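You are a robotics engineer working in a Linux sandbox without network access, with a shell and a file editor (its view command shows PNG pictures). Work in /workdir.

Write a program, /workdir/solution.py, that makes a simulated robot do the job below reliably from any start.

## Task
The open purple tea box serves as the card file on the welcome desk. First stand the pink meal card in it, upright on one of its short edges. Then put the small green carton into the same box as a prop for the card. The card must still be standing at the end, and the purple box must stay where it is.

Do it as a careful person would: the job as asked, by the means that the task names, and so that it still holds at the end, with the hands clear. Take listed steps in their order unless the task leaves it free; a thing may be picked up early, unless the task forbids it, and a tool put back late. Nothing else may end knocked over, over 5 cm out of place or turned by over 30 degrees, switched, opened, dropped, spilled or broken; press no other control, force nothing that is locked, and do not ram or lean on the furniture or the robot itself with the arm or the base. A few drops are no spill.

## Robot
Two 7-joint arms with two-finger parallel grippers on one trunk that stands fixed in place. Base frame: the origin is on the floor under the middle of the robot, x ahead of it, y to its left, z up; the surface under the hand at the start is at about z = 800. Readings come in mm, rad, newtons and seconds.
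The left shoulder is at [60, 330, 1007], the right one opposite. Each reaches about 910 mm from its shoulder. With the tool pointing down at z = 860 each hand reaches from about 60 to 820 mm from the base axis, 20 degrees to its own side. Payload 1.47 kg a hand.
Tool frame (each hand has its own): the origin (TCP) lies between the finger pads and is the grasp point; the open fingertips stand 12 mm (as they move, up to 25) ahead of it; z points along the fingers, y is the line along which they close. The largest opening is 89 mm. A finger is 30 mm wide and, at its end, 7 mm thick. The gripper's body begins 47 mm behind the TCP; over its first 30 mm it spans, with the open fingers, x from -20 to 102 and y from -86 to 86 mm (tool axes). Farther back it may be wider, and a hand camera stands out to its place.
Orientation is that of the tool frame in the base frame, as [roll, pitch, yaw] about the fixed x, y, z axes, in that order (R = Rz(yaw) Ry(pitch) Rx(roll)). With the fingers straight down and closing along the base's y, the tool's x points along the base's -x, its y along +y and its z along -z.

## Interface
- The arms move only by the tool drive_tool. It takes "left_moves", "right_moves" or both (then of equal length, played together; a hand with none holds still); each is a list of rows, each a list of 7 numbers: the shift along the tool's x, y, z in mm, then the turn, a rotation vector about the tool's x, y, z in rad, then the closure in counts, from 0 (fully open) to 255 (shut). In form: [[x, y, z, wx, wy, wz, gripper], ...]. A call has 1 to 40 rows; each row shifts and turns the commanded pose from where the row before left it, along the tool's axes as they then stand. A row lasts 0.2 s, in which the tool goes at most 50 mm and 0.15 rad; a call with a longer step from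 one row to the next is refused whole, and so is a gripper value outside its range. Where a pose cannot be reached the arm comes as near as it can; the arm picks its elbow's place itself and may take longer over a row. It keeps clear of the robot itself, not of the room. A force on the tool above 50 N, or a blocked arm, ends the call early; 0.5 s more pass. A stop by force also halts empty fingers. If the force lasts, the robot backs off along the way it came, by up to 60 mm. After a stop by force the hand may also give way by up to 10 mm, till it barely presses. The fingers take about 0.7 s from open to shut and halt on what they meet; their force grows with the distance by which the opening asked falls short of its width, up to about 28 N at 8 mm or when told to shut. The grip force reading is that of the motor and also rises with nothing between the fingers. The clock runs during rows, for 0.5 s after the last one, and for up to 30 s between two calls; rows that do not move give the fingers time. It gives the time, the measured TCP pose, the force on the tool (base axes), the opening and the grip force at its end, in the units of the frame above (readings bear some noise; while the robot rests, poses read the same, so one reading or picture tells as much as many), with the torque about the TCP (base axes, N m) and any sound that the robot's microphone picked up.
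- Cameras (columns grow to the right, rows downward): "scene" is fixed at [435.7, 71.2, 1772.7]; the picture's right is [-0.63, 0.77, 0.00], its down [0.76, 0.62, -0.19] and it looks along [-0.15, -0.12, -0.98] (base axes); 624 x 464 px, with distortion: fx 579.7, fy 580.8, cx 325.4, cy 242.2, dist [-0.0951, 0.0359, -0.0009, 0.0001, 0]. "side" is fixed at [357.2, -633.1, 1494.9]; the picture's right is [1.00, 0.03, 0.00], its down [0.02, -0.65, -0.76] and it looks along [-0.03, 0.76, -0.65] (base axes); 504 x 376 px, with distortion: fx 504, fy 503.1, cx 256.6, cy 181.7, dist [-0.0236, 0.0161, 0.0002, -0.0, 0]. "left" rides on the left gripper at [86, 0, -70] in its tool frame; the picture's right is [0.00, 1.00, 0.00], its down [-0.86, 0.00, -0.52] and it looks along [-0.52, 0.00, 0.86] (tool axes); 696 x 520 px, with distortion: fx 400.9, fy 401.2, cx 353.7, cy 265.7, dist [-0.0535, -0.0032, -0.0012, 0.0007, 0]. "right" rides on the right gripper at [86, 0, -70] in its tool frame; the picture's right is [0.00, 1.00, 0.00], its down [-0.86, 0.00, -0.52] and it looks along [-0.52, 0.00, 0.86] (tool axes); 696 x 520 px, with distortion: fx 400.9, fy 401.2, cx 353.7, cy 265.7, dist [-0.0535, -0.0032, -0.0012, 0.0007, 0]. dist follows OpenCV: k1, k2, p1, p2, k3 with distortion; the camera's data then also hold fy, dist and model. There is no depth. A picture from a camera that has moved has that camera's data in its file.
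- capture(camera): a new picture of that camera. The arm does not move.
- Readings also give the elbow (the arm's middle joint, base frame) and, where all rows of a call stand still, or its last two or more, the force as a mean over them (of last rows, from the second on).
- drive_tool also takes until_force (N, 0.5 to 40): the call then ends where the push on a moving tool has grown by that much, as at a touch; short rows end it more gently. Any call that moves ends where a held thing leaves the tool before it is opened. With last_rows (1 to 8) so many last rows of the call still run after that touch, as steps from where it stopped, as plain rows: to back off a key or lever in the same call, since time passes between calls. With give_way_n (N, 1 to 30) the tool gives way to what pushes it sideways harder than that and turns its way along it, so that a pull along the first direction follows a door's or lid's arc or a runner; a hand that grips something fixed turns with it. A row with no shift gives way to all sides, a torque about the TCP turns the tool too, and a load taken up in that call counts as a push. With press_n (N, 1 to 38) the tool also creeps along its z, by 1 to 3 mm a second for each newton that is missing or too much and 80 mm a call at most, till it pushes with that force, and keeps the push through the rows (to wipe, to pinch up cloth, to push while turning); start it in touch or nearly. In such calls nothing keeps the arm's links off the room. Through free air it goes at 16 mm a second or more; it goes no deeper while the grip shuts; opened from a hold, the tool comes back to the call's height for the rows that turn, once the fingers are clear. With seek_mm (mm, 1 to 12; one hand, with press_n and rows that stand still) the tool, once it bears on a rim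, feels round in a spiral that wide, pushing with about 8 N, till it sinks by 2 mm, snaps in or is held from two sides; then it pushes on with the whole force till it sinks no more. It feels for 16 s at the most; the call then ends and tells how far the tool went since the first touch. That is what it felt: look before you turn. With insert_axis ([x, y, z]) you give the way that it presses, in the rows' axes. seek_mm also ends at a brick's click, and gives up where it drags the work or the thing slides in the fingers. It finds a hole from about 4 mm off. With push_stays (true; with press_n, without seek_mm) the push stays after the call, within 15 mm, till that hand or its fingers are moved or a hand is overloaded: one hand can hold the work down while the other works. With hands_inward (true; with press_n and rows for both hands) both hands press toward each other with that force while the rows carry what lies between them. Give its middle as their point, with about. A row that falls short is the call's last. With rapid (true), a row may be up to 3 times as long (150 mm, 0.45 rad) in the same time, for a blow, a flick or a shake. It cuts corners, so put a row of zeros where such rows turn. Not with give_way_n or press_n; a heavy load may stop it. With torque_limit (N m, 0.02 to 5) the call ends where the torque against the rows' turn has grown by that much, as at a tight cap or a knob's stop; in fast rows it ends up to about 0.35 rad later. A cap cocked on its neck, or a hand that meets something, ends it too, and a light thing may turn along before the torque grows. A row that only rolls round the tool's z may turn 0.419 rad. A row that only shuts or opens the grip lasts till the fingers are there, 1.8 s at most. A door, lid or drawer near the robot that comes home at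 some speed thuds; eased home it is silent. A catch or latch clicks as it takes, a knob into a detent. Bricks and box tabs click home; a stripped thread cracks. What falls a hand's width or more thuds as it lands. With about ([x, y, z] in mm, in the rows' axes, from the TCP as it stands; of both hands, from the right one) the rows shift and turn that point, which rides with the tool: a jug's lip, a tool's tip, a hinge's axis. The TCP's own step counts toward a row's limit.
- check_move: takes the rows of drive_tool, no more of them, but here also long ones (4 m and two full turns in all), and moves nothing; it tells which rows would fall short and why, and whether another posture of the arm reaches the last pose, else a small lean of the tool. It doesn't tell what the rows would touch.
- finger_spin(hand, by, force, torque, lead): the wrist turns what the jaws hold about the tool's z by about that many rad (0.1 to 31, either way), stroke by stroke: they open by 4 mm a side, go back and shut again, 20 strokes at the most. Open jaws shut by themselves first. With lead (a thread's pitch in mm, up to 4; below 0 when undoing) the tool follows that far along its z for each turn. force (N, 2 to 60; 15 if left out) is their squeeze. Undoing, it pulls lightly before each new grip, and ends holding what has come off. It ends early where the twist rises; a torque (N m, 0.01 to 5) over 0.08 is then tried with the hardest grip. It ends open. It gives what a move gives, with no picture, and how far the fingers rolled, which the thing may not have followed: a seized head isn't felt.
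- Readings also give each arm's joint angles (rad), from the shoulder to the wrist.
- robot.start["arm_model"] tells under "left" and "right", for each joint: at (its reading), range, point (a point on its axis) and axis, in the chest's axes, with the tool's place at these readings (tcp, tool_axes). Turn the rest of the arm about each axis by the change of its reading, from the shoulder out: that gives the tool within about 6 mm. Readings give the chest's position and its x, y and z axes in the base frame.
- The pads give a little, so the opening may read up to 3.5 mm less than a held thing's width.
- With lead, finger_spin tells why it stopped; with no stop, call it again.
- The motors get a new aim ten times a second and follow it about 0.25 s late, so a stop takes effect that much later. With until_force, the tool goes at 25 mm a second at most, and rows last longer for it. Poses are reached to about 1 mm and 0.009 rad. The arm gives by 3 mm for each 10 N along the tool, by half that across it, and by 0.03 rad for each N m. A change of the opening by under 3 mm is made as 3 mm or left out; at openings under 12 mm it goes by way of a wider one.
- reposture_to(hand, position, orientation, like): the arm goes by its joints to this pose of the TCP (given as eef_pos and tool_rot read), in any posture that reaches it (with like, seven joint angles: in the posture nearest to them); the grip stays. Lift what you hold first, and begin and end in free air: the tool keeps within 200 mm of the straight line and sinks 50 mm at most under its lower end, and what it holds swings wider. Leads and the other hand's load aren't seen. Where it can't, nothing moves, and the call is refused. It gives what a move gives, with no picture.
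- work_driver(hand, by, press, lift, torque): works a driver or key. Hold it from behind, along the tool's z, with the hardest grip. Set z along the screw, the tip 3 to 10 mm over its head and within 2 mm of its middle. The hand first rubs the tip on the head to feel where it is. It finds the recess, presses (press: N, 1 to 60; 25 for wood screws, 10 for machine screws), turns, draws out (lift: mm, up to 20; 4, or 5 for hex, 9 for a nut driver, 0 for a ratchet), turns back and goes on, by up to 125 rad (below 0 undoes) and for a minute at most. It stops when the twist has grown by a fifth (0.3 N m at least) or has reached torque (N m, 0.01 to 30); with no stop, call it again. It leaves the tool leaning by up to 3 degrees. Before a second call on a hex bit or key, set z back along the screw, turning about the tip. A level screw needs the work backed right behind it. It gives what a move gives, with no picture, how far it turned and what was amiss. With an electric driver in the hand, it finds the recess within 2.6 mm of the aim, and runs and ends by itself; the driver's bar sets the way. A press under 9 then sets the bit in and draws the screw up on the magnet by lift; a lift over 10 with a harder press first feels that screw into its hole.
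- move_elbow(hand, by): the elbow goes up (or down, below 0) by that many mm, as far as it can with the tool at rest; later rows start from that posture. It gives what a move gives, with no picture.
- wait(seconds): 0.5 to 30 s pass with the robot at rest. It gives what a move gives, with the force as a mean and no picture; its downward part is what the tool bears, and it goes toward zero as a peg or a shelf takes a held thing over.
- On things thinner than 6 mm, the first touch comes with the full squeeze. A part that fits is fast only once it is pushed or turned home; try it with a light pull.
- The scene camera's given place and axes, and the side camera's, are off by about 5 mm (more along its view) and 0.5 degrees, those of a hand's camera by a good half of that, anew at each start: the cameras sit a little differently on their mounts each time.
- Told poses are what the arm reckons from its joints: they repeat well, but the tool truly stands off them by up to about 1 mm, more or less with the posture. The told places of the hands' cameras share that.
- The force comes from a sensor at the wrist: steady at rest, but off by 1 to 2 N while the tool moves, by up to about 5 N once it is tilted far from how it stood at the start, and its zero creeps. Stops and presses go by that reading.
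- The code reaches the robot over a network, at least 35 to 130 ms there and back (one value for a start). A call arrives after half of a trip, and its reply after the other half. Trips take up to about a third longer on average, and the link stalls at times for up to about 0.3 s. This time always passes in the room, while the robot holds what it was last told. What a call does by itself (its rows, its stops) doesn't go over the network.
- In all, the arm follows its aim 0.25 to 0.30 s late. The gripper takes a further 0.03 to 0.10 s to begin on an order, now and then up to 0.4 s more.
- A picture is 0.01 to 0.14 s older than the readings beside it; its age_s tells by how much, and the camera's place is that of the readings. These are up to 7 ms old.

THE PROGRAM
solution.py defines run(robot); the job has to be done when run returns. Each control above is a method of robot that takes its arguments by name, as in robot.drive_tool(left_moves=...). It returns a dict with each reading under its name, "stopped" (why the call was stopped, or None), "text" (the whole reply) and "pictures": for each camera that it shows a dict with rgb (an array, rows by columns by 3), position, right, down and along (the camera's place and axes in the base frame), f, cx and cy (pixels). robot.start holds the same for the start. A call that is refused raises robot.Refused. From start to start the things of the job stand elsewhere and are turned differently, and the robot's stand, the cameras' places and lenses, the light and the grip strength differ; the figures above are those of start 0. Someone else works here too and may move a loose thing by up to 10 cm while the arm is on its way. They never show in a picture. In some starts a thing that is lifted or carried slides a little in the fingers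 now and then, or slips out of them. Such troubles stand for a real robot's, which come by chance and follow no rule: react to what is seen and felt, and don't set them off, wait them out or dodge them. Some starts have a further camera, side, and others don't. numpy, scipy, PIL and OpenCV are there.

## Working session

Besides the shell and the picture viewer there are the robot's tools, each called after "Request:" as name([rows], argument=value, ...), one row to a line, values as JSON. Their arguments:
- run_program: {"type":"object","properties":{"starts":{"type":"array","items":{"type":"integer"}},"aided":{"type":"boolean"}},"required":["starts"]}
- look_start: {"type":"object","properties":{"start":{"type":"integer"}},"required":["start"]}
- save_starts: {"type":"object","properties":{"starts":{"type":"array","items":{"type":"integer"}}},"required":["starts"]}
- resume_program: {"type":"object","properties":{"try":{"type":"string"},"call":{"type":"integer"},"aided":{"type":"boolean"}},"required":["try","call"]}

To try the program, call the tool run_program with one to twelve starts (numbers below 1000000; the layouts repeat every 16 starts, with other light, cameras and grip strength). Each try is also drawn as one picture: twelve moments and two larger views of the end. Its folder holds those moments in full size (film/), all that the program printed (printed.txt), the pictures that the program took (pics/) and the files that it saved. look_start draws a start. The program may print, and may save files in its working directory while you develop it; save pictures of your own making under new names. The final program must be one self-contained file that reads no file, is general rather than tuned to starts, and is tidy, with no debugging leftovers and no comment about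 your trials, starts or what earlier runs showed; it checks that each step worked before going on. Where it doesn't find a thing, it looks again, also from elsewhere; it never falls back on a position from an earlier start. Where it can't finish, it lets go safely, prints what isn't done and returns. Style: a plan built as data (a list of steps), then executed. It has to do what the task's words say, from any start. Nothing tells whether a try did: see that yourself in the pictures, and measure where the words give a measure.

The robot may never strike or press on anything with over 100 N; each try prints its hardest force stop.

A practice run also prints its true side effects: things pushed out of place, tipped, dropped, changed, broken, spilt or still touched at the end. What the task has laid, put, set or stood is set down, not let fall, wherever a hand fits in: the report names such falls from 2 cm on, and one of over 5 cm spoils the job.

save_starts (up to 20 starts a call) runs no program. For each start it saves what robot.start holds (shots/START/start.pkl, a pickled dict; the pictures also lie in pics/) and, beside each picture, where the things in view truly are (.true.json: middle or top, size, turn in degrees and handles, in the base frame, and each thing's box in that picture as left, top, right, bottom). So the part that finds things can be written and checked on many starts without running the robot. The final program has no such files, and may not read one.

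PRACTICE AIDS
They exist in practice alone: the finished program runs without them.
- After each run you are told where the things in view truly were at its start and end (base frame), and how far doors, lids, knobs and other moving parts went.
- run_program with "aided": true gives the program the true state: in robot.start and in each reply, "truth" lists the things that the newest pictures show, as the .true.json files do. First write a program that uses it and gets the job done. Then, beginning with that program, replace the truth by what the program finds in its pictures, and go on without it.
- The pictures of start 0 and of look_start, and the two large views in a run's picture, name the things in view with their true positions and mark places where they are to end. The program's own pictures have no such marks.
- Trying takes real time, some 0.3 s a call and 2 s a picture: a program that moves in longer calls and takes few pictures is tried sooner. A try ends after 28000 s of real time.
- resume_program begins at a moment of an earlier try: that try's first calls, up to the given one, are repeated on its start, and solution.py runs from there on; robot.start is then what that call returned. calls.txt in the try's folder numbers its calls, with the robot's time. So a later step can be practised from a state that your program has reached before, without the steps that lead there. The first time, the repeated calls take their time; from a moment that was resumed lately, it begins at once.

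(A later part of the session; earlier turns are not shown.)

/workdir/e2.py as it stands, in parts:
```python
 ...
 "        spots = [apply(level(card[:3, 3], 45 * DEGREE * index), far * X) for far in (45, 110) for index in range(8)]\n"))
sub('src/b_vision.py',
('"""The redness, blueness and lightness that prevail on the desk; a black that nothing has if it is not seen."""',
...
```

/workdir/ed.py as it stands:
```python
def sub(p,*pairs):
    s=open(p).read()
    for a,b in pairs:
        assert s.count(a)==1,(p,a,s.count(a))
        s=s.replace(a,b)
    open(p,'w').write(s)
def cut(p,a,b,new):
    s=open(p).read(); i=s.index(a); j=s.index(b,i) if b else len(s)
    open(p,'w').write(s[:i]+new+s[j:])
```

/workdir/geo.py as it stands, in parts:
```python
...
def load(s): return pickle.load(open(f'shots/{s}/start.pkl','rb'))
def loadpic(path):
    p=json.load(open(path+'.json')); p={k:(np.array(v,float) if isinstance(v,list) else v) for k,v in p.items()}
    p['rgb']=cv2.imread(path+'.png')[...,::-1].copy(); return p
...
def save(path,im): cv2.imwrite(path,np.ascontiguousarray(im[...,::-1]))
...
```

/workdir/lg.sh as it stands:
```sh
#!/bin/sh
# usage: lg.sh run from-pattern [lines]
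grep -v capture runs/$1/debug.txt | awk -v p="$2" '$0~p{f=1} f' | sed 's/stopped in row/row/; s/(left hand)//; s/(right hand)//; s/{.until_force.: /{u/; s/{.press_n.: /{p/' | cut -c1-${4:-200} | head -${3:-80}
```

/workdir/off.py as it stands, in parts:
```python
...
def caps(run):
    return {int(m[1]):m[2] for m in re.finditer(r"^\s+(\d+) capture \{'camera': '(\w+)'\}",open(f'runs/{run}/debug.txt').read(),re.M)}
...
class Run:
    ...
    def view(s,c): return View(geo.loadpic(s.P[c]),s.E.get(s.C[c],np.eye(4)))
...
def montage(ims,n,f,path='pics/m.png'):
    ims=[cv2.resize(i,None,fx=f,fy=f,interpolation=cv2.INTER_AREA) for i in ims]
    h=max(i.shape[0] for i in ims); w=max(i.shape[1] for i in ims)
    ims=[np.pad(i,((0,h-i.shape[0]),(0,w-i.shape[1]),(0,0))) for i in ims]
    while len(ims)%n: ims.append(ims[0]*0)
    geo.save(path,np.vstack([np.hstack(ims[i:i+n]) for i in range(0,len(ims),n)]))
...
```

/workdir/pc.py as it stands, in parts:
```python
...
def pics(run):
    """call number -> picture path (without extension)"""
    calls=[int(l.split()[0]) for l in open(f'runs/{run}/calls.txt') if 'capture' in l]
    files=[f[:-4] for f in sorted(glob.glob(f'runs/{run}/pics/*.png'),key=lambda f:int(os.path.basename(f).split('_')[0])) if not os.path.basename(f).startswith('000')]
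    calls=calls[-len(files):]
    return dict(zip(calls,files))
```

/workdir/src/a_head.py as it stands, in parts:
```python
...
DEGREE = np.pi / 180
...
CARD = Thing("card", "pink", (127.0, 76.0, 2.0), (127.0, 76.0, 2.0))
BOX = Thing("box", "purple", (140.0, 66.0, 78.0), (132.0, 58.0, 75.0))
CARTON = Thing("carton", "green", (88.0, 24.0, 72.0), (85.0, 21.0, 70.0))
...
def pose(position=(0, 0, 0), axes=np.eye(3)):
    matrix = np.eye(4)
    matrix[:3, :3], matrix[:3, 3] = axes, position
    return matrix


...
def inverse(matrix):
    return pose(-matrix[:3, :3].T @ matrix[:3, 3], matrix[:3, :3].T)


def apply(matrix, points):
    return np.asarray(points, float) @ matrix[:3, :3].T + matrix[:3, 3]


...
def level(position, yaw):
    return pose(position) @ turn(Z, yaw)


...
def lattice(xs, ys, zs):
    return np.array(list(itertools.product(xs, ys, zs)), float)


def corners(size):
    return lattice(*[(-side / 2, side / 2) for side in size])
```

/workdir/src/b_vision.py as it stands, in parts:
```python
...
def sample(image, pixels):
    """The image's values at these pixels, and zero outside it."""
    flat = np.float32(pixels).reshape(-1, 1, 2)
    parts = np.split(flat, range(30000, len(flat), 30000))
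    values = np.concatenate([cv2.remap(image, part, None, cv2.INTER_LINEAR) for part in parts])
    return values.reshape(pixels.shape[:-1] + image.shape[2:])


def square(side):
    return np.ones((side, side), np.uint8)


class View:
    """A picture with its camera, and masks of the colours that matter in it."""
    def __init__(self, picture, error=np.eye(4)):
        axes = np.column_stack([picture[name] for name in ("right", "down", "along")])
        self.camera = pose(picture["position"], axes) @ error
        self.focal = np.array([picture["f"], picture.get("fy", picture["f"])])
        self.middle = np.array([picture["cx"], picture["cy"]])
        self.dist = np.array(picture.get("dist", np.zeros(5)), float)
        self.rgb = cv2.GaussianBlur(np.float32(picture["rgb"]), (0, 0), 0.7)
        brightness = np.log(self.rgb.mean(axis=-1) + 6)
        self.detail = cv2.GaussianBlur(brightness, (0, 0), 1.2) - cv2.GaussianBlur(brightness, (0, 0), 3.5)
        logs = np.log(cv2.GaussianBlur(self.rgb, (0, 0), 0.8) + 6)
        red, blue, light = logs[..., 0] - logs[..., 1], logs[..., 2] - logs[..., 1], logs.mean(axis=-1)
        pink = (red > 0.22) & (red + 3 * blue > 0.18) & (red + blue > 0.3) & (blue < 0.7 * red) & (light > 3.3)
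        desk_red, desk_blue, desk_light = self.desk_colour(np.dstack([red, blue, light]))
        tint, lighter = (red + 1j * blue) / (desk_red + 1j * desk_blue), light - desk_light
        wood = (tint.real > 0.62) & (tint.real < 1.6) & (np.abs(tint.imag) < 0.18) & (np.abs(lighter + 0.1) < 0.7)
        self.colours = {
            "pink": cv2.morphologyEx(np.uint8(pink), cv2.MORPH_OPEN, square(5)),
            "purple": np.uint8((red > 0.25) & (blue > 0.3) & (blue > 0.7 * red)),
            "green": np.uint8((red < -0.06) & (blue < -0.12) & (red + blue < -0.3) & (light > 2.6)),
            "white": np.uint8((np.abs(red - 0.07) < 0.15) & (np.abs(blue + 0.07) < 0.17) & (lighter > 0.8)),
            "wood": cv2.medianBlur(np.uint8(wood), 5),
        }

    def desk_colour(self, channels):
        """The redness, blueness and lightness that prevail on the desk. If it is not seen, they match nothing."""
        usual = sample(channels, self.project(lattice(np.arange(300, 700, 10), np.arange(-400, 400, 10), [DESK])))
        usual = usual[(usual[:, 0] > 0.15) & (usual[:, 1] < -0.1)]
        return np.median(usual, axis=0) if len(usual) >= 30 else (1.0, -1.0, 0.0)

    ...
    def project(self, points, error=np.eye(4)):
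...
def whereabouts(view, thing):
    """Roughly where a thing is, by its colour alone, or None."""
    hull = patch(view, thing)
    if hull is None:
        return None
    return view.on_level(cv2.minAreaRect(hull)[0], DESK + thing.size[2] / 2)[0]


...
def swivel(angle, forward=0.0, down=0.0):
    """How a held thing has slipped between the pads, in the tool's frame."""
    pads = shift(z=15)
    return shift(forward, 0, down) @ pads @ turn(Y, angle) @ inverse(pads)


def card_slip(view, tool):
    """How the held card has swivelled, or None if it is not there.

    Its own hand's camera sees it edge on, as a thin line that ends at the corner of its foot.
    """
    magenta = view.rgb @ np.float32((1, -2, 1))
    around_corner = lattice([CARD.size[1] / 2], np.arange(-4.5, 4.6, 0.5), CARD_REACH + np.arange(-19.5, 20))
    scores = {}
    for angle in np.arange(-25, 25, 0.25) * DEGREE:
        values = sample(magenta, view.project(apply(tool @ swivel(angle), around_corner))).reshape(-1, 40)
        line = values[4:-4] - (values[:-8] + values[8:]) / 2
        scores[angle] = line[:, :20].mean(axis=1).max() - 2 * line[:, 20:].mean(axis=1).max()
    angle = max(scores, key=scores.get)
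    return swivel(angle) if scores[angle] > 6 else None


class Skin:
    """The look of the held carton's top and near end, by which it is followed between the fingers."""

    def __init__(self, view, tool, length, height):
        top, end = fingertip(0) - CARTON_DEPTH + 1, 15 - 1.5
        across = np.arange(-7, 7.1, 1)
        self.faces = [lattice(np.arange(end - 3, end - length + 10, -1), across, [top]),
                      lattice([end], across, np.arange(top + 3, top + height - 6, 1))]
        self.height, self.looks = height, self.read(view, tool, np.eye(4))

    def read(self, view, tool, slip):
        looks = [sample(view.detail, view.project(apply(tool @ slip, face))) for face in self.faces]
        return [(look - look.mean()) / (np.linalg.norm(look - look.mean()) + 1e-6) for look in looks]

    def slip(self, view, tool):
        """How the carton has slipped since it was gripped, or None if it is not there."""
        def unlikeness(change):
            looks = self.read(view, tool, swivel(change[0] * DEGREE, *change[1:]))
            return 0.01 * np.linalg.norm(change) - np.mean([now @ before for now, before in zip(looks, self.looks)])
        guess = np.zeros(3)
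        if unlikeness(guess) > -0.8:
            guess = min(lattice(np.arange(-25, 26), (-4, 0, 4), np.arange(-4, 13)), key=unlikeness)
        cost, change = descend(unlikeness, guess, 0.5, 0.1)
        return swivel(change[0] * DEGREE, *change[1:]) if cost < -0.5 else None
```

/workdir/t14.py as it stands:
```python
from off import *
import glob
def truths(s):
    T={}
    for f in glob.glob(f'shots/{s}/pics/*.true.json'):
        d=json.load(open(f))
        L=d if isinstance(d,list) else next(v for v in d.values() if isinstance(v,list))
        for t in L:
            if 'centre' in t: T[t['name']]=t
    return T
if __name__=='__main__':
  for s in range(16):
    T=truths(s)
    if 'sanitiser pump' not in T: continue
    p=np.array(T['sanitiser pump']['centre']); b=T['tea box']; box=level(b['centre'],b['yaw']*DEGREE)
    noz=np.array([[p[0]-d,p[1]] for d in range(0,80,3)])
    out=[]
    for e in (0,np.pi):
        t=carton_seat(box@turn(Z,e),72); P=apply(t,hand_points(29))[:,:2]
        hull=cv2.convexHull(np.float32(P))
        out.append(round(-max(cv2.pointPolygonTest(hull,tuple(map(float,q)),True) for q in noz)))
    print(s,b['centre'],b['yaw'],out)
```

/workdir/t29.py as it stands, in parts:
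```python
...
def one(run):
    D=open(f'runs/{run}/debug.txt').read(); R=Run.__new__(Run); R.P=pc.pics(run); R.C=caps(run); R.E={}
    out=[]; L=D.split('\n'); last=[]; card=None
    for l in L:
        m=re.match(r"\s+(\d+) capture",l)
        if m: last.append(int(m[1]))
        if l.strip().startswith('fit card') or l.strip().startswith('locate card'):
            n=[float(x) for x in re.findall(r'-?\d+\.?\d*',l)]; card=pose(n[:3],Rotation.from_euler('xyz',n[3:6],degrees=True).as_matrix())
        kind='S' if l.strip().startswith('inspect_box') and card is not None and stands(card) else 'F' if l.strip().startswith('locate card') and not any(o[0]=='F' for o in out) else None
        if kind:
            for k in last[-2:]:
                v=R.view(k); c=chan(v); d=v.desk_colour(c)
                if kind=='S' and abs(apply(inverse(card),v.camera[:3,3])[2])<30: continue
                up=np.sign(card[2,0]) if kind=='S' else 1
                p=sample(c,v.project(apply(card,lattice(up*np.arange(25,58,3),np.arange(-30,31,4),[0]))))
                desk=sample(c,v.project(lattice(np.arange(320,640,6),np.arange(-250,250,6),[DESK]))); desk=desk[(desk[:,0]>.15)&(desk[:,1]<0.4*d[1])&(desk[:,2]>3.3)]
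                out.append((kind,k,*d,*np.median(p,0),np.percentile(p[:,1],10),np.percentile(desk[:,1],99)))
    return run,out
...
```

Request:
save_starts(starts=[1060,1061,1062,1063,1064,1065,1066,1067,1068,1069,1070,1071,1072,1073,1074,1075,1076,1077,1078,1079])

```text
shots/1060: start.pkl, pics/000_scene.true.json, pics/000_right.true.json, pics/000_left.true.json, pics/000_side.true.json
shots/1061: start.pkl, pics/000_scene.true.json, pics/000_right.true.json, pics/000_left.true.json, pics/000_side.true.json
shots/1062: start.pkl, pics/000_scene.true.json, pics/000_right.true.json, pics/000_left.true.json, pics/000_side.true.json
shots/1063: start.pkl, pics/000_scene.true.json, pics/000_right.true.json, pics/000_left.true.json, pics/000_side.true.json
shots/1064: start.pkl, pics/000_scene.true.json, pics/000_right.true.json, pics/000_left.true.json, pics/000_side.true.json
shots/1065: start.pkl, pics/000_scene.true.json, pics/000_right.true.json, pics/000_left.true.json, pics/000_side.true.json
shots/1066: start.pkl, pics/000_scene.true.json, pics/000_right.true.json, pics/000_left.true.json, pics/000_side.true.json
shots/1067: start.pkl, pics/000_scene.true.json, pics/000_right.true.json, pics/000_left.true.json, pics/000_side.true.json
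shots/1068: start.pkl, pics/000_scene.true.json, pics/000_right.true.json, pics/000_left.true.json, pics/000_side.true.json
shots/1069: start.pkl, pics/000_scene.true.json, pics/000_right.true.json, pics/000_left.true.json, pics/000_side.true.json
shots/1070: start.pkl, pics/000_scene.true.json, pics/000_right.true.json, pics/000_left.true.json, pics/000_side.true.json
shots/1071: start.pkl, pics/000_scene.true.json, pics/000_right.true.json, pics/000_left.true.json, pics/000_side.true.json
shots/1072: start.pkl, pics/000_scene.true.json, pics/000_right.true.json, pics/000_left.true.json, pics/000_side.true.json
shots/1073: start.pkl, pics/000_scene.true.json, pics/000_right.true.json, pics/000_left.true.json, pics/000_side.true.json
shots/1074: start.pkl, pics/000_scene.true.json, pics/000_right.true.json, pics/000_left.true.json, pics/000_side.true.json
shots/1075: start.pkl, pics/000_scene.true.json, pics/000_right.true.json, pics/000_left.true.json, pics/000_side.true.json
shots/1076: start.pkl, pics/000_scene.true.json, pics/000_right.true.json, pics/000_left.true.json, pics/000_side.true.json
shots/1077: start.pkl, pics/000_scene.true.json, pics/000_right.true.json, pics/000_left.true.json, pics/000_side.true.json
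shots/1078: start.pkl, pics/000_scene.true.json, pics/000_right.true.json, pics/000_left.true.json, pics/000_side.true.json
shots/1079: start.pkl, pics/000_scene.true.json, pics/000_right.true.json, pics/000_left.true.json, pics/000_side.true.json
```

Request:
save_starts(starts=[1080,1081,1082,1083,1084,1085,1086,1087,1088,1089,1090,1091,1092,1093,1094,1095,1096,1097,1098,1099])

```text
shots/1080: start.pkl, pics/000_scene.true.json, pics/000_right.true.json, pics/000_left.true.json, pics/000_side.true.json
shots/1081: start.pkl, pics/000_scene.true.json, pics/000_right.true.json, pics/000_left.true.json, pics/000_side.true.json
shots/1082: start.pkl, pics/000_scene.true.json, pics/000_right.true.json, pics/000_left.true.json, pics/000_side.true.json
shots/1083: start.pkl, pics/000_scene.true.json, pics/000_right.true.json, pics/000_left.true.json, pics/000_side.true.json
shots/1084: start.pkl, pics/000_scene.true.json, pics/000_right.true.json, pics/000_left.true.json, pics/000_side.true.json
shots/1085: start.pkl, pics/000_scene.true.json, pics/000_right.true.json, pics/000_left.true.json, pics/000_side.true.json
shots/1086: start.pkl, pics/000_scene.true.json, pics/000_right.true.json, pics/000_left.true.json, pics/000_side.true.json
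shots/1087: start.pkl, pics/000_scene.true.json, pics/000_right.true.json, pics/000_left.true.json, pics/000_side.true.json
shots/1088: start.pkl, pics/000_scene.true.json, pics/000_right.true.json, pics/000_left.true.json, pics/000_side.true.json
shots/1089: start.pkl, pics/000_scene.true.json, pics/000_right.true.json, pics/000_left.true.json, pics/000_side.true.json
shots/1090: start.pkl, pics/000_scene.true.json, pics/000_right.true.json, pics/000_left.true.json, pics/000_side.true.json
shots/1091: start.pkl, pics/000_scene.true.json, pics/000_right.true.json, pics/000_left.true.json, pics/000_side.true.json
shots/1092: start.pkl, pics/000_scene.true.json, pics/000_right.true.json, pics/000_left.true.json, pics/000_side.true.json
shots/1093: start.pkl, pics/000_scene.true.json, pics/000_right.true.json, pics/000_left.true.json, pics/000_side.true.json
shots/1094: start.pkl, pics/000_scene.true.json, pics/000_right.true.json, pics/000_left.true.json, pics/000_side.true.json
shots/1095: start.pkl, pics/000_scene.true.json, pics/000_right.true.json, pics/000_left.true.json, pics/000_side.true.json
shots/1096: start.pkl, pics/000_scene.true.json, pics/000_right.true.json, pics/000_left.true.json, pics/000_side.true.json
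shots/1097: start.pkl, pics/000_scene.true.json, pics/000_right.true.json, pics/000_left.true.json, pics/000_side.true.json
shots/1098: start.pkl, pics/000_scene.true.json, pics/000_right.true.json, pics/000_left.true.json, pics/000_side.true.json
shots/1099: start.pkl, pics/000_scene.true.json, pics/000_right.true.json, pics/000_left.true.json, pics/000_side.true.json
```

```bash
cd /workdir && cat > t32.py <<'E'
from t15 import *
import os,glob
from multiprocessing import Pool
def chan(v):
    logs = np.log(cv2.GaussianBlur(v.rgb, (0, 0), 0.8) + 6)
    return np.dstack([logs[..., 0] - logs[..., 1], logs[..., 2] - logs[..., 1], logs.mean(axis=-1)])
TT={s:truths(s) for s in range(16)}
def hull(v,place,size):
    m=np.zeros(v.rgb.shape[:2],np.uint8); P=apply(place,corners(size))
    if (apply(inverse(v.camera),P)[:,2]<50).any(): return m>0
    return cv2.fillConvexPoly(m,cv2.convexHull(np.int32(v.project(P))),1)>0
def one(a):
    s,f=a; v=View(geo.loadpic(f)); c=chan(v); r,b,l=c[...,0],c[...,1],c[...,2]; T=TT[s%16]; out={'s':s,'f':f,'desk':np.array(v.desk_colour(c))}
    for key,n,th,loose,size in (('card','meal card',CARD,(r+b>.25)&(r>.1)&(l>4.2),(100,55,0)),('box','tea box',BOX,(b>.25)&(b>r*.8)&(r>0),(130,56,70)),('carton','stock cube box',CARTON,(r<.1)&(r+b<-.2)&(l>2.4),(82,18,66))):
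        m=hull(v,level(T[n]['centre'],T[n]['yaw']*DEGREE),size); k=cv2.erode(np.uint8(m&loose),square(3))>0
        if k.sum()>100 and k.sum()>.15*m.sum(): out[key]=c[k][::max(1,k.sum()//200)]; out[key+'_hit']=v.colours[th.colour][k].mean()
    return out
def pictures():
    J=[(int(s),f[:-4]) for s in os.listdir('shots') for f in glob.glob(f'shots/{s}/pics/*.png')]
    for run in os.listdir('runs'):
        if run[:3] in ('036','042','043','045','046'):
            P=pc.pics(run); C=caps(run); J+=[(int(run.split('start')[1]),P[k]) for k in C if k<75][::2]
    return J
if __name__=='__main__':
    with Pool(2) as p: A=p.map(one,pictures())
    pickle.dump(A,open('cols.pkl','wb')); print(len(A))
E
time python t32.py; cat > t33.py <<'E'
import pickle,numpy as np,cv2,geo
A=pickle.load(open('/workdir/cols.pkl','rb')); im=np.full((1000,1000,3),255,np.uint8)
px=lambda r,b:(int(r*400+500),int(560-b*400))
for b in np.arange(-1,1.41,.2): cv2.line(im,px(-1.2,b),px(1.2,b),(220,220,220)); cv2.putText(im,f'{b:.1f}',px(-1.2,b),0,.4,(0,0,0))
for r in np.arange(-1.2,1.21,.2): cv2.line(im,px(r,-1.1),px(r,1.4),(220,220,220)); cv2.putText(im,f'{r:.1f}',px(r,-1.05),0,.4,(0,0,0))
for a in A:
    cv2.circle(im,px(*a['desk'][:2]),1,(140,80,0),-1)
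    for k,col in (('card',(255,0,200)),('box',(60,0,200)),('carton',(0,150,0))):
        if k in a: cv2.circle(im,px(*np.median(a[k],0)[:2]),2 if a[k+'_hit']>.9 else 5,col,-1 if a[k+'_hit']>.9 else 1)
geo.save('/workdir/pics/m.png',im)
for k in('card','box','carton'):
    h=np.array([a[k+'_hit'] for a in A if k in a]); L=np.array([np.median(a[k][:,2]) for a in A if k in a]); D=np.array([np.median(a[k][:,2])-a['desk'][2] for a in A if k in a and a['desk'][2]>0])
    print(k,len(h),'hit',np.percentile(h,[0,1,5,50]).round(2),'light',np.percentile(L,[0,1,50,99,100]).round(2),'rel',np.percentile(D,[0,1,50,99,100]).round(2))
print('unseen desk',sum(a['desk'][2]==0 for a in A))
E
python t33.py
```

```text
1022
card 980 hit [0.25 1.   1.   1.  ] light [4.4  4.67 4.98 5.29 5.43] rel [0.85 0.94 1.27 1.5  1.58]
box 703 hit [0.93 0.97 0.99 1.  ] light [2.75 2.94 3.75 4.3  4.63] rel [-1.1  -0.89  0.09  0.4   0.47]
carton 873 hit [0.11 0.54 0.65 0.88] light [2.56 2.87 4.21 4.76 4.96] rel [-1.3  -1.02  0.53  0.98  1.23]
unseen desk 0
real	0m36.257s
user	1m1.117s
sys	0m3.570s
```

View /workdir/pics/m.png

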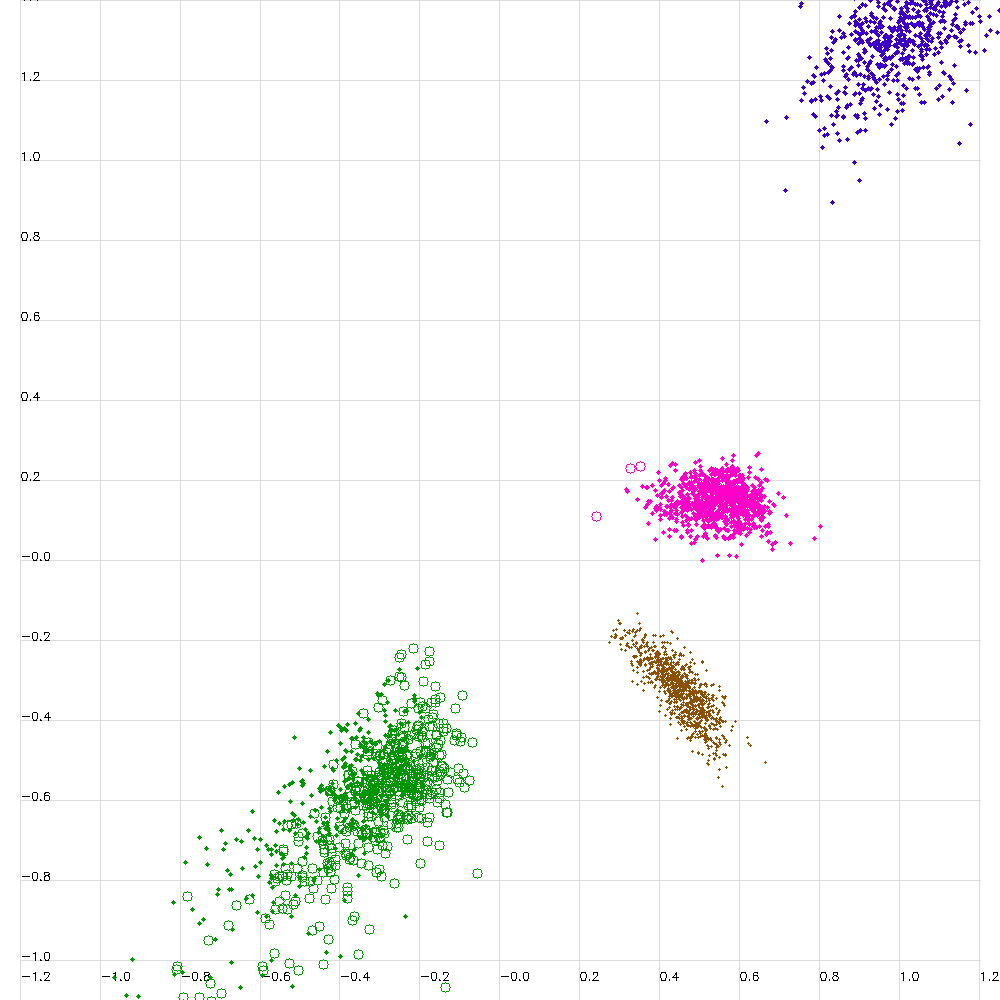

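```bash
cd /workdir && cat > t34.py <<'E'
from t32 import *
def one(a):
    s,f=a; v=View(geo.loadpic(f)); c=chan(v); r,b,l=c[...,0],c[...,1],c[...,2]; T=TT[s%16]; out={'s':s,'f':f}
    for key,n,th,loose,size in (('card','meal card',CARD,(r+b>.25)&(r>.1)&(l>4.2),(100,55,0)),('box','tea box',BOX,(b>.25)&(b>r*.8)&(r>0),(130,56,70)),('carton','stock cube box',CARTON,(r<.1)&(r+b<-.2)&(l>2.4),(82,18,66))):
        P=level(T[n]['centre'],T[n]['yaw']*DEGREE); m=hull(v,P,size); k=cv2.erode(np.uint8(m&loose),square(3))>0
        own=v.colours[th.colour]; big=hull(v,P,np.add(th.size,30))
        st=cv2.connectedComponentsWithStats(np.uint8(own>big))[2][1:,4]
        q=v.project(apply(P,corners(th.size))); whole=(q>0).all() and (q<v.rgb.shape[1::-1]).all()
        seen=k.sum()>100 and k.sum()>.15*m.sum(); w=whereabouts(v,th)
        out[key]=(own[k].mean() if seen else 1,st.max(initial=0)*((v.camera[2,3]-800)/v.focal[0])**2,seen and whole and w is None,0 if w is None else np.linalg.norm((w-P[:3,3])[:2]))
    return out
if __name__=='__main__':
    with Pool(2) as p: A=p.map(one,pictures())
    for k in('card','box','carton'):
        B=np.array([a[k] for a in A],float)
        print(k,'hit',*np.sort(B[:,0])[:6].round(2),'| false mm2',*np.sort(B[:,1])[::-1][[0,3,10,30,100]].round(),'| missed',int(B[:,2].sum()),'| off>80:',int((B[:,3]>80).sum()))
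        print('   worst',[A[i]['f'] for i in np.argsort(B[:,0])[:3]]); print('   missed',[a['f'] for a in A if a[k][2]][:5]); print('   off',[(a['f'],round(a[k][3])) for a in A if a[k][3]>80][:6])
E
python t34.py | grep -v '^   '; python - <<'E'
from ed import *
sub('src/b_vision.py',("        pink = (red > 0.22) & (red + 3 * blue > 0.18) & (red + blue > 0.3) & (blue < 0.7 * red) & (light > 3.3)\n",
"        bluish = blue > np.maximum(0.7 * red, 0.36)\n        pink = (red > 0.15) & (red + blue > 0.26) & (red + 3 * blue > 0.18) & ~bluish & (light > 3.3)\n"),
("np.uint8((red > 0.25) & (blue > 0.3) & (blue > 0.7 * red))","np.uint8((red > 0.25) & bluish)"))
E
python t34.py
```

```text
card hit 0.25 0.27 0.59 0.61 0.61 0.98 | false mm2 4224.0 2300.0 1674.0 1168.0 547.0 | missed 0 | off>80: 2
box hit 0.93 0.94 0.95 0.96 0.96 0.97 | false mm2 1840.0 134.0 67.0 40.0 27.0 | missed 0 | off>80: 0
carton hit 0.11 0.25 0.36 0.38 0.38 0.4 | false mm2 2747.0 1315.0 732.0 638.0 463.0 | missed 2 | off>80: 8
card hit 0.98 1.0 1.0 1.0 1.0 1.0 | false mm2 4364.0 2300.0 1682.0 1183.0 625.0 | missed 0 | off>80: 4
   worst ['shots/1028/pics/000_scene', 'runs/043_start62/pics/031_scene', 'runs/045_start65/pics/078_left']
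   missed []
   off [('runs/042_start47/pics/071_side', 223), ('runs/045_start64/pics/070_side', 232), ('runs/043_start51/pics/031_scene', 554), ('runs/042_start34/pics/031_scene', 725)]
box hit 0.93 0.93 0.94 0.95 0.96 0.96 | false mm2 1812.0 99.0 45.0 33.0 22.0 | missed 0 | off>80: 0
   worst ['shots/1051/pics/000_scene', 'shots/15/pics/000_side', 'shots/1004/pics/000_side']
   missed []
   off []
carton hit 0.11 0.25 0.36 0.38 0.38 0.4 | false mm2 2747.0 1315.0 732.0 638.0 463.0 | missed 2 | off>80: 8
   worst ['runs/043_start49/pics/078_left', 'runs/045_start65/pics/078_left', 'runs/042_start37/pics/078_left']
   missed ['runs/042_start40/pics/031_scene', 'runs/043_start63/pics/031_scene']
   off [('shots/1052/pics/000_side', 247), ('runs/045_start64/pics/021_right', 167), ('runs/043_start51/pics/071_side', 192), ('runs/046_start85/pics/030_scene', 275), ('runs/046_start85/pics/037_right', 213), ('runs/046_start85/pics/077_left', 109)]
```

```bash
cd /workdir && cat > t35.py <<'E'
from t32 import *
ims=[]
for f,col in [a.split(':') for a in sys.argv[1:]]:
    v=View(geo.loadpic(f)); im=geo.gam(np.uint8(v.rgb),.8).copy()
    cv2.drawContours(im,cv2.findContours(v.colours[col],cv2.RETR_LIST,cv2.CHAIN_APPROX_NONE)[0],-1,(255,255,0),1); ims.append(im)
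montage(ims,3,.72)
E
python t35.py runs/042_start47/pics/071_side:pink runs/043_start51/pics/031_scene:pink runs/042_start34/pics/031_scene:pink runs/043_start49/pics/078_left:green shots/1052/pics/000_side:green runs/046_start85/pics/037_right:green runs/042_start40/pics/031_scene:green runs/046_start85/pics/077_left:green runs/045_start64/pics/021_right:green
```

```text
(no output)
```

View /workdir/pics/m.png

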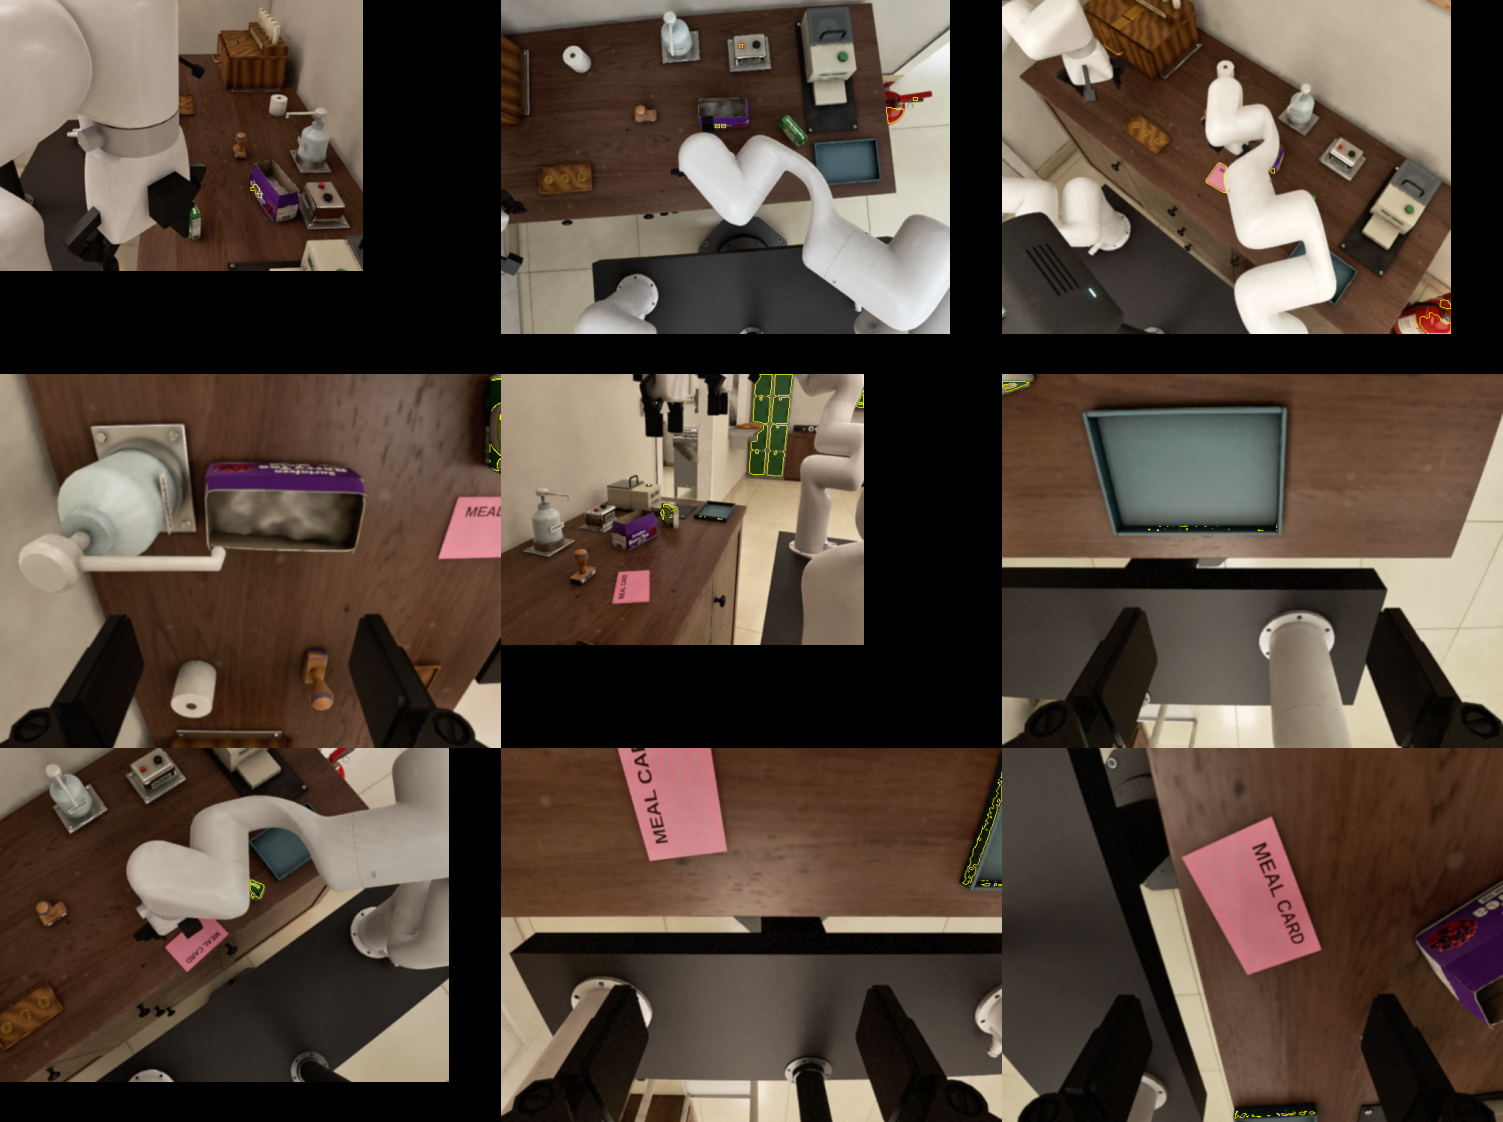

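```bash
cd /workdir && python - <<'E'
from ed import *
sub('src/b_vision.py',("""        bluish = blue > np.maximum(0.7 * red, 0.36)
        pink = (red > 0.15) & (red + blue > 0.26) & (red + 3 * blue > 0.18) & ~bluish & (light > 3.3)
        desk_red, desk_blue, desk_light = self.desk_colour(np.dstack([red, blue, light]))
""","""        desk_red, desk_blue, desk_light = self.desk_colour(np.dstack([red, blue, light]))
        bluish, yellowish = blue > np.maximum(0.7 * red, 0.36), blue < min(0.55 * desk_blue, -0.12)
        pink = (red > 0.15) & (red < 1.2) & (red + blue > 0.26) & (red + 3 * blue > 0.18) & ~bluish & (light > 3.3)
"""),("np.uint8((red < -0.06) & (blue < -0.12) & (red + blue < -0.3) & (light > 2.6))","np.uint8((red < -0.06) & yellowish & (red + blue < -0.3) & (light > 2.6))"))
E
python t34.py
```

```text
card hit 0.98 1.0 1.0 1.0 1.0 1.0 | false mm2 1181.0 980.0 795.0 497.0 274.0 | missed 0 | off>80: 2
   worst ['shots/1028/pics/000_scene', 'runs/043_start62/pics/031_scene', 'runs/045_start65/pics/078_left']
   missed []
   off [('runs/042_start47/pics/071_side', 223), ('runs/045_start64/pics/070_side', 232)]
box hit 0.93 0.93 0.94 0.95 0.96 0.96 | false mm2 1812.0 99.0 45.0 33.0 22.0 | missed 0 | off>80: 0
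   worst ['shots/1051/pics/000_scene', 'shots/15/pics/000_side', 'shots/1004/pics/000_side']
   missed []
   off []
carton hit 0.11 0.25 0.36 0.38 0.38 0.4 | false mm2 2747.0 1315.0 731.0 630.0 455.0 | missed 2 | off>80: 4
   worst ['runs/043_start49/pics/078_left', 'runs/045_start65/pics/078_left', 'runs/042_start37/pics/078_left']
   missed ['runs/042_start40/pics/031_scene', 'runs/043_start63/pics/031_scene']
   off [('shots/1052/pics/000_side', 247), ('runs/043_start51/pics/071_side', 192), ('runs/046_start85/pics/077_left', 114), ('runs/045_start69/pics/069_left', 113)]
```

```bash
cd /workdir && cat > t36.py <<'E'
from t32 import *
def one(a):
    s,f=a; v=View(geo.loadpic(f)); c=chan(v); d=v.desk_colour(c); T=TT[s%16]
    if 'sanitiser pump' not in T: return None
    p=np.array(T['sanitiser pump']['centre']); q=sample(c,v.project(p+lattice(np.arange(-70,5,2),np.arange(-4,5,2),[-4])))
    q=q[(q[:,2]>d[2]+.6)&(q[:,0]+q[:,1]<.25)]
    return None if len(q)<60 else np.r_[d,np.median(q,0)]
if __name__=='__main__':
    with Pool(2) as p: A=np.array([a for a in p.map(one,pictures()) if a is not None])
    np.set_printoptions(precision=2); print(len(A)); P=[0,1,5,50,95,99,100]
    print('red',np.percentile(A[:,3],P),'blue',np.percentile(A[:,4],P),'lighter',np.percentile(A[:,5]-A[:,2],P))
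    for i in (0,1):
        k=np.polyfit(A[:,i],A[:,3+i],1); print(k,np.percentile(A[:,3+i]-np.polyval(k,A[:,i]),P))
E
python t36.py; cat > t37.py <<'E'
from t15 import *
import os
src=open('src/b_vision.py').read(); a=src.index('def card_slip'); exec(src[a:src.index('class Skin')].replace('return swivel(angle) if scores[angle] > 6 else None','return round(float(scores[angle]),1)'))
out=[]
for run in sorted(os.listdir('runs')):
    if run[:3] not in('042','043','045','046'): continue
    R=Run.__new__(Run); R.P=pc.pics(run); R.C=caps(run); R.E={}; last=None
    for l in open(f'runs/{run}/debug.txt'):
        m=re.match(r"\s+(\d+) capture",l)
        if m: last=int(m[1])
        if l.strip().startswith('card_slip'):
            v=R.view(last); tool=v.camera@inverse(pose((86,0,-70),np.column_stack([(0,1,0),(-.857,0,-.515),(-.515,0,.857)]))); out.append((card_slip(v,tool),run[9:]))
print(sorted(out)[:8],np.median([o[0] for o in out]))
E
python t37.py
```

```text
496
red [-0.12 -0.05 -0.03  0.05  0.13  0.18  0.24] blue [-0.24 -0.2  -0.16 -0.07 -0.01  0.01  0.05] lighter [0.81 0.88 1.01 1.36 1.63 1.74 1.9 ]
[ 0.52 -0.19] [-0.12 -0.09 -0.08  0.    0.07  0.1   0.14]
[0.45 0.07] [-0.12 -0.1  -0.07  0.    0.05  0.07  0.1 ]
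[(1.5, '55'), (2.8, '65'), (10.7, '64'), (17.8, '47'), (17.8, '72'), (18.4, '44'), (18.8, '64'), (20.1, '73')] 28.7
```

```bash
cd /workdir && python sm.py 046_start76; python sm.py 046_start78;  python sm.py 046_start83; ./lg.sh 046_start76 "STEP bring the card" 400 150 | grep -v " fit " | grep -E "STEP|TROUBLE|best_seat|check|reposture|free_spot|slide_card|stopped|force" | cut -c1-150 | head -60
```

```text
046_start76 (454,136,-64) [l 97mm 98d c1.6] (375,91,36) [l 63mm 0d c1.4] (314,99,36) 
   TROUBLE the left hand cannot get to [236.  41. 887.] (314,100,36) [l 25mm 0d c1.2] (314,120,37) 
   TROUBLE the left hand cannot get to [236.  63. 887.] (314,121,36) [l 29mm 0d c1.2] (313,145,36) 
   TROUBLE the left hand does not reach the box 
   insp None (380,119,44) <262 stopped in row 6 (left hand): the force on the tool passed its limit at 50 N (the readings> [l 31mm -9d c1.2] (380,118,44) [l 32mm -10d c1.2] (374,146,33) [l 62mm 0d c1.4] (314,149,33) 
   TROUBLE the left hand does not reach the box 
   insp None (381,119,44) <377 stopped in row 3 (left hand): the force on the tool passed its limit at 50 N (the readings> [l 32mm -10d c1.2] (381,118,45) [l 33mm -11d c1.2] (376,146,33) [l 64mm 0d c1.4] (313,149,33) cslip -0.5 
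   insp 18,-17,-8 take_carton right 0 slip 0.1,-0.0 slip 0.1,-0.1 
   insp 18,-17,-8 in
046_start78 
   TROUBLE the right hand cannot look at [402. 143.] (402,139,-52) [l 88mm 85d c1.6] (332,192,35) [l 69mm 0d c1.5] (265,198,36) cslip 1.0 
   insp 18,17,7 take_carton right 0 slip 1.9,3.7 slip 1.0,3.7 
   insp 19,18,6 in
046_start83 (376,59,25) <92 stopped in row 6 (left hand): the force on the tool passed its limit at 50 N (the readings> [l 21mm 9d c1.1] (376,58,25) [l 21mm 9d c1.1] (376,78,34) [l 67mm 0d c1.4] (315,98,35) cslip 0.0 
   insp 16,-15,-8 take_carton left 0  slip 0.0,-0.0 slip 0.3,0.1 
   insp 16,-16,-8 in
STEP bring the card within grasp call 74 real 241
  best_seat left [-4.3  0.  -1.   3.1] (1.5s)
  best_seat right [-3.8  0.  -1.   0. ] (1.3s)
  slide_card left 88.8 [454.2 136.5 814.5] [-180.     0.  -154.4] way [-78.4 -56.4   0. ] swing 98 cost 1.6 (124.3s)
  slide_card left 25.0 [387.9  91.3 827.3] [180.   0. 180.] way [-62.1   8.8   0. ] swing 0 cost 1.4 (59.7s)
STEP pick up the card call 125 real 526
TROUBLE the left hand cannot get to [236.  41. 887.]
STEP bring the card within grasp call 133 real 554
  best_seat left [-5.9  0.  -1.   0. ] (1.6s)
  best_seat right [-3.8  0.  -1.   0. ] (1.5s)
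  slide_card left 25.0 [326.5 100.1 827.3] [180.   0. 180.] way [-0.8 25.   0. ] swing 0 cost 1.2 (71.5s)
STEP pick up the card call 163 real 692
TROUBLE the left hand cannot get to [236.  63. 887.]
STEP bring the card within grasp call 171 real 723
  best_seat left [-8.   3.1  1.   3.1] (1.4s)
  best_seat right [-5.9  3.1  1.   3.1] (1.3s)
  slide_card left 25.0 [326.6 121.5 827.3] [180.   0. 180.] way [-0.9 28.6  0. ] swing 0 cost 1.2 (74.4s)
STEP pick up the card call 201 real 870
STEP stand the card in the box call 221 real 961
  best_seat left [-512.9    0.    -1.     3.1] (1.4s)
  free_spot [346.2  85.6 852.4] [115.   0. 135.] (0.2s)
TROUBLE the left hand does not reach the box
STEP bring the card within grasp call 235 real 1056
  best_seat left [-3.9  3.1  1.   3.1] (1.2s)
  best_seat right [-1.8  3.1  1.   3.1] (1.1s)
    262 l 11 {p6} t 355.5 [380.0, 119.7, 814.8] w 88.7 F [-0.1, -0.2, 1.4] el 1300 row 6 : the force on the tool passed its limit at 50 N (the reading
  slide_card left 88.8 [380.1 119.3 814.5] [180.    0.  -46.4] way [-4.4 30.8  0. ] swing -9 cost 1.2 (74.0s)
  slide_card left 88.8 [380.3 118.2 814.5] [180.    0.  -46.2] way [-4.6 31.9  0. ] swing -10 cost 1.2 (61.2s)
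  slide_card left 25.0 [387.5 145.9 827.3] [180.   0. 180.] way [-61.8   4.2   0. ] swing 0 cost 1.4 (49.6s)
STEP pick up the card call 314 real 1388
STEP stand the card in the box call 334 real 1467
  best_seat left [-524.2    0.    -1.     3.1] (1.1s)
  free_spot [346.2  85.6 852.4] [115.   0. 135.] (0.2s)
TROUBLE the left hand does not reach the box
STEP bring the card within grasp call 348 real 1548
  best_seat left [-13.8   0.   -1.    0. ] (1.7s)
  best_seat right [-11.7   0.   -1.    0. ] (1.4s)
    368 reposture_to {'hand': 'right', 'position': [300.0, -470.0, 1120.0], 'like': [0.6973303167723507, -0.9740028164084502, -0.6167574487421356, 2.1
    377 l 11 {p6} t 534.1 [381.3, 118.5, 814.5] w 88.7 F [-0.3, -1.2, 1.8] el 1300 row 3 : the force on the tool passed its limit at 50 N (the reading
  slide_card left 88.8 [381.1 119.  814.5] [180.    0.  -45.6] way [-5.5 31.1  0. ] swing -10 cost 1.2 (104.0s)
  slide_card left 88.8 [380.7 117.8 814.5] [180.    0.  -45.2] way [-5.  32.3  0. ] swing -11 cost 1.2 (58.4s)
  slide_card left 25.0 [389.1 146.  827.3] [180.   0. 180.] way [-63.4   4.1   0. ] swing 0 cost 1.4 (42.9s)
STEP pick up the card call 428 real 1894
STEP stand the card in the box call 448 real 1981
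  best_seat left [-4.9  0.  -1.   3.1] (1.2s)
STEP check the card call 458 real 2052
    464 reposture_to {'hand': 'left', 'position': [300.0, 470.0, 1120.0], 'like': [0.6095473323837844, -0.9251591456088899, -0.5949598133918013, 2.132
STEP pick up the carton call 470 real 2113
STEP put the carton in the box call 490 real 2177
STEP check the result call 502 real 2228
STEP take the hands away call 510 real 2249
```

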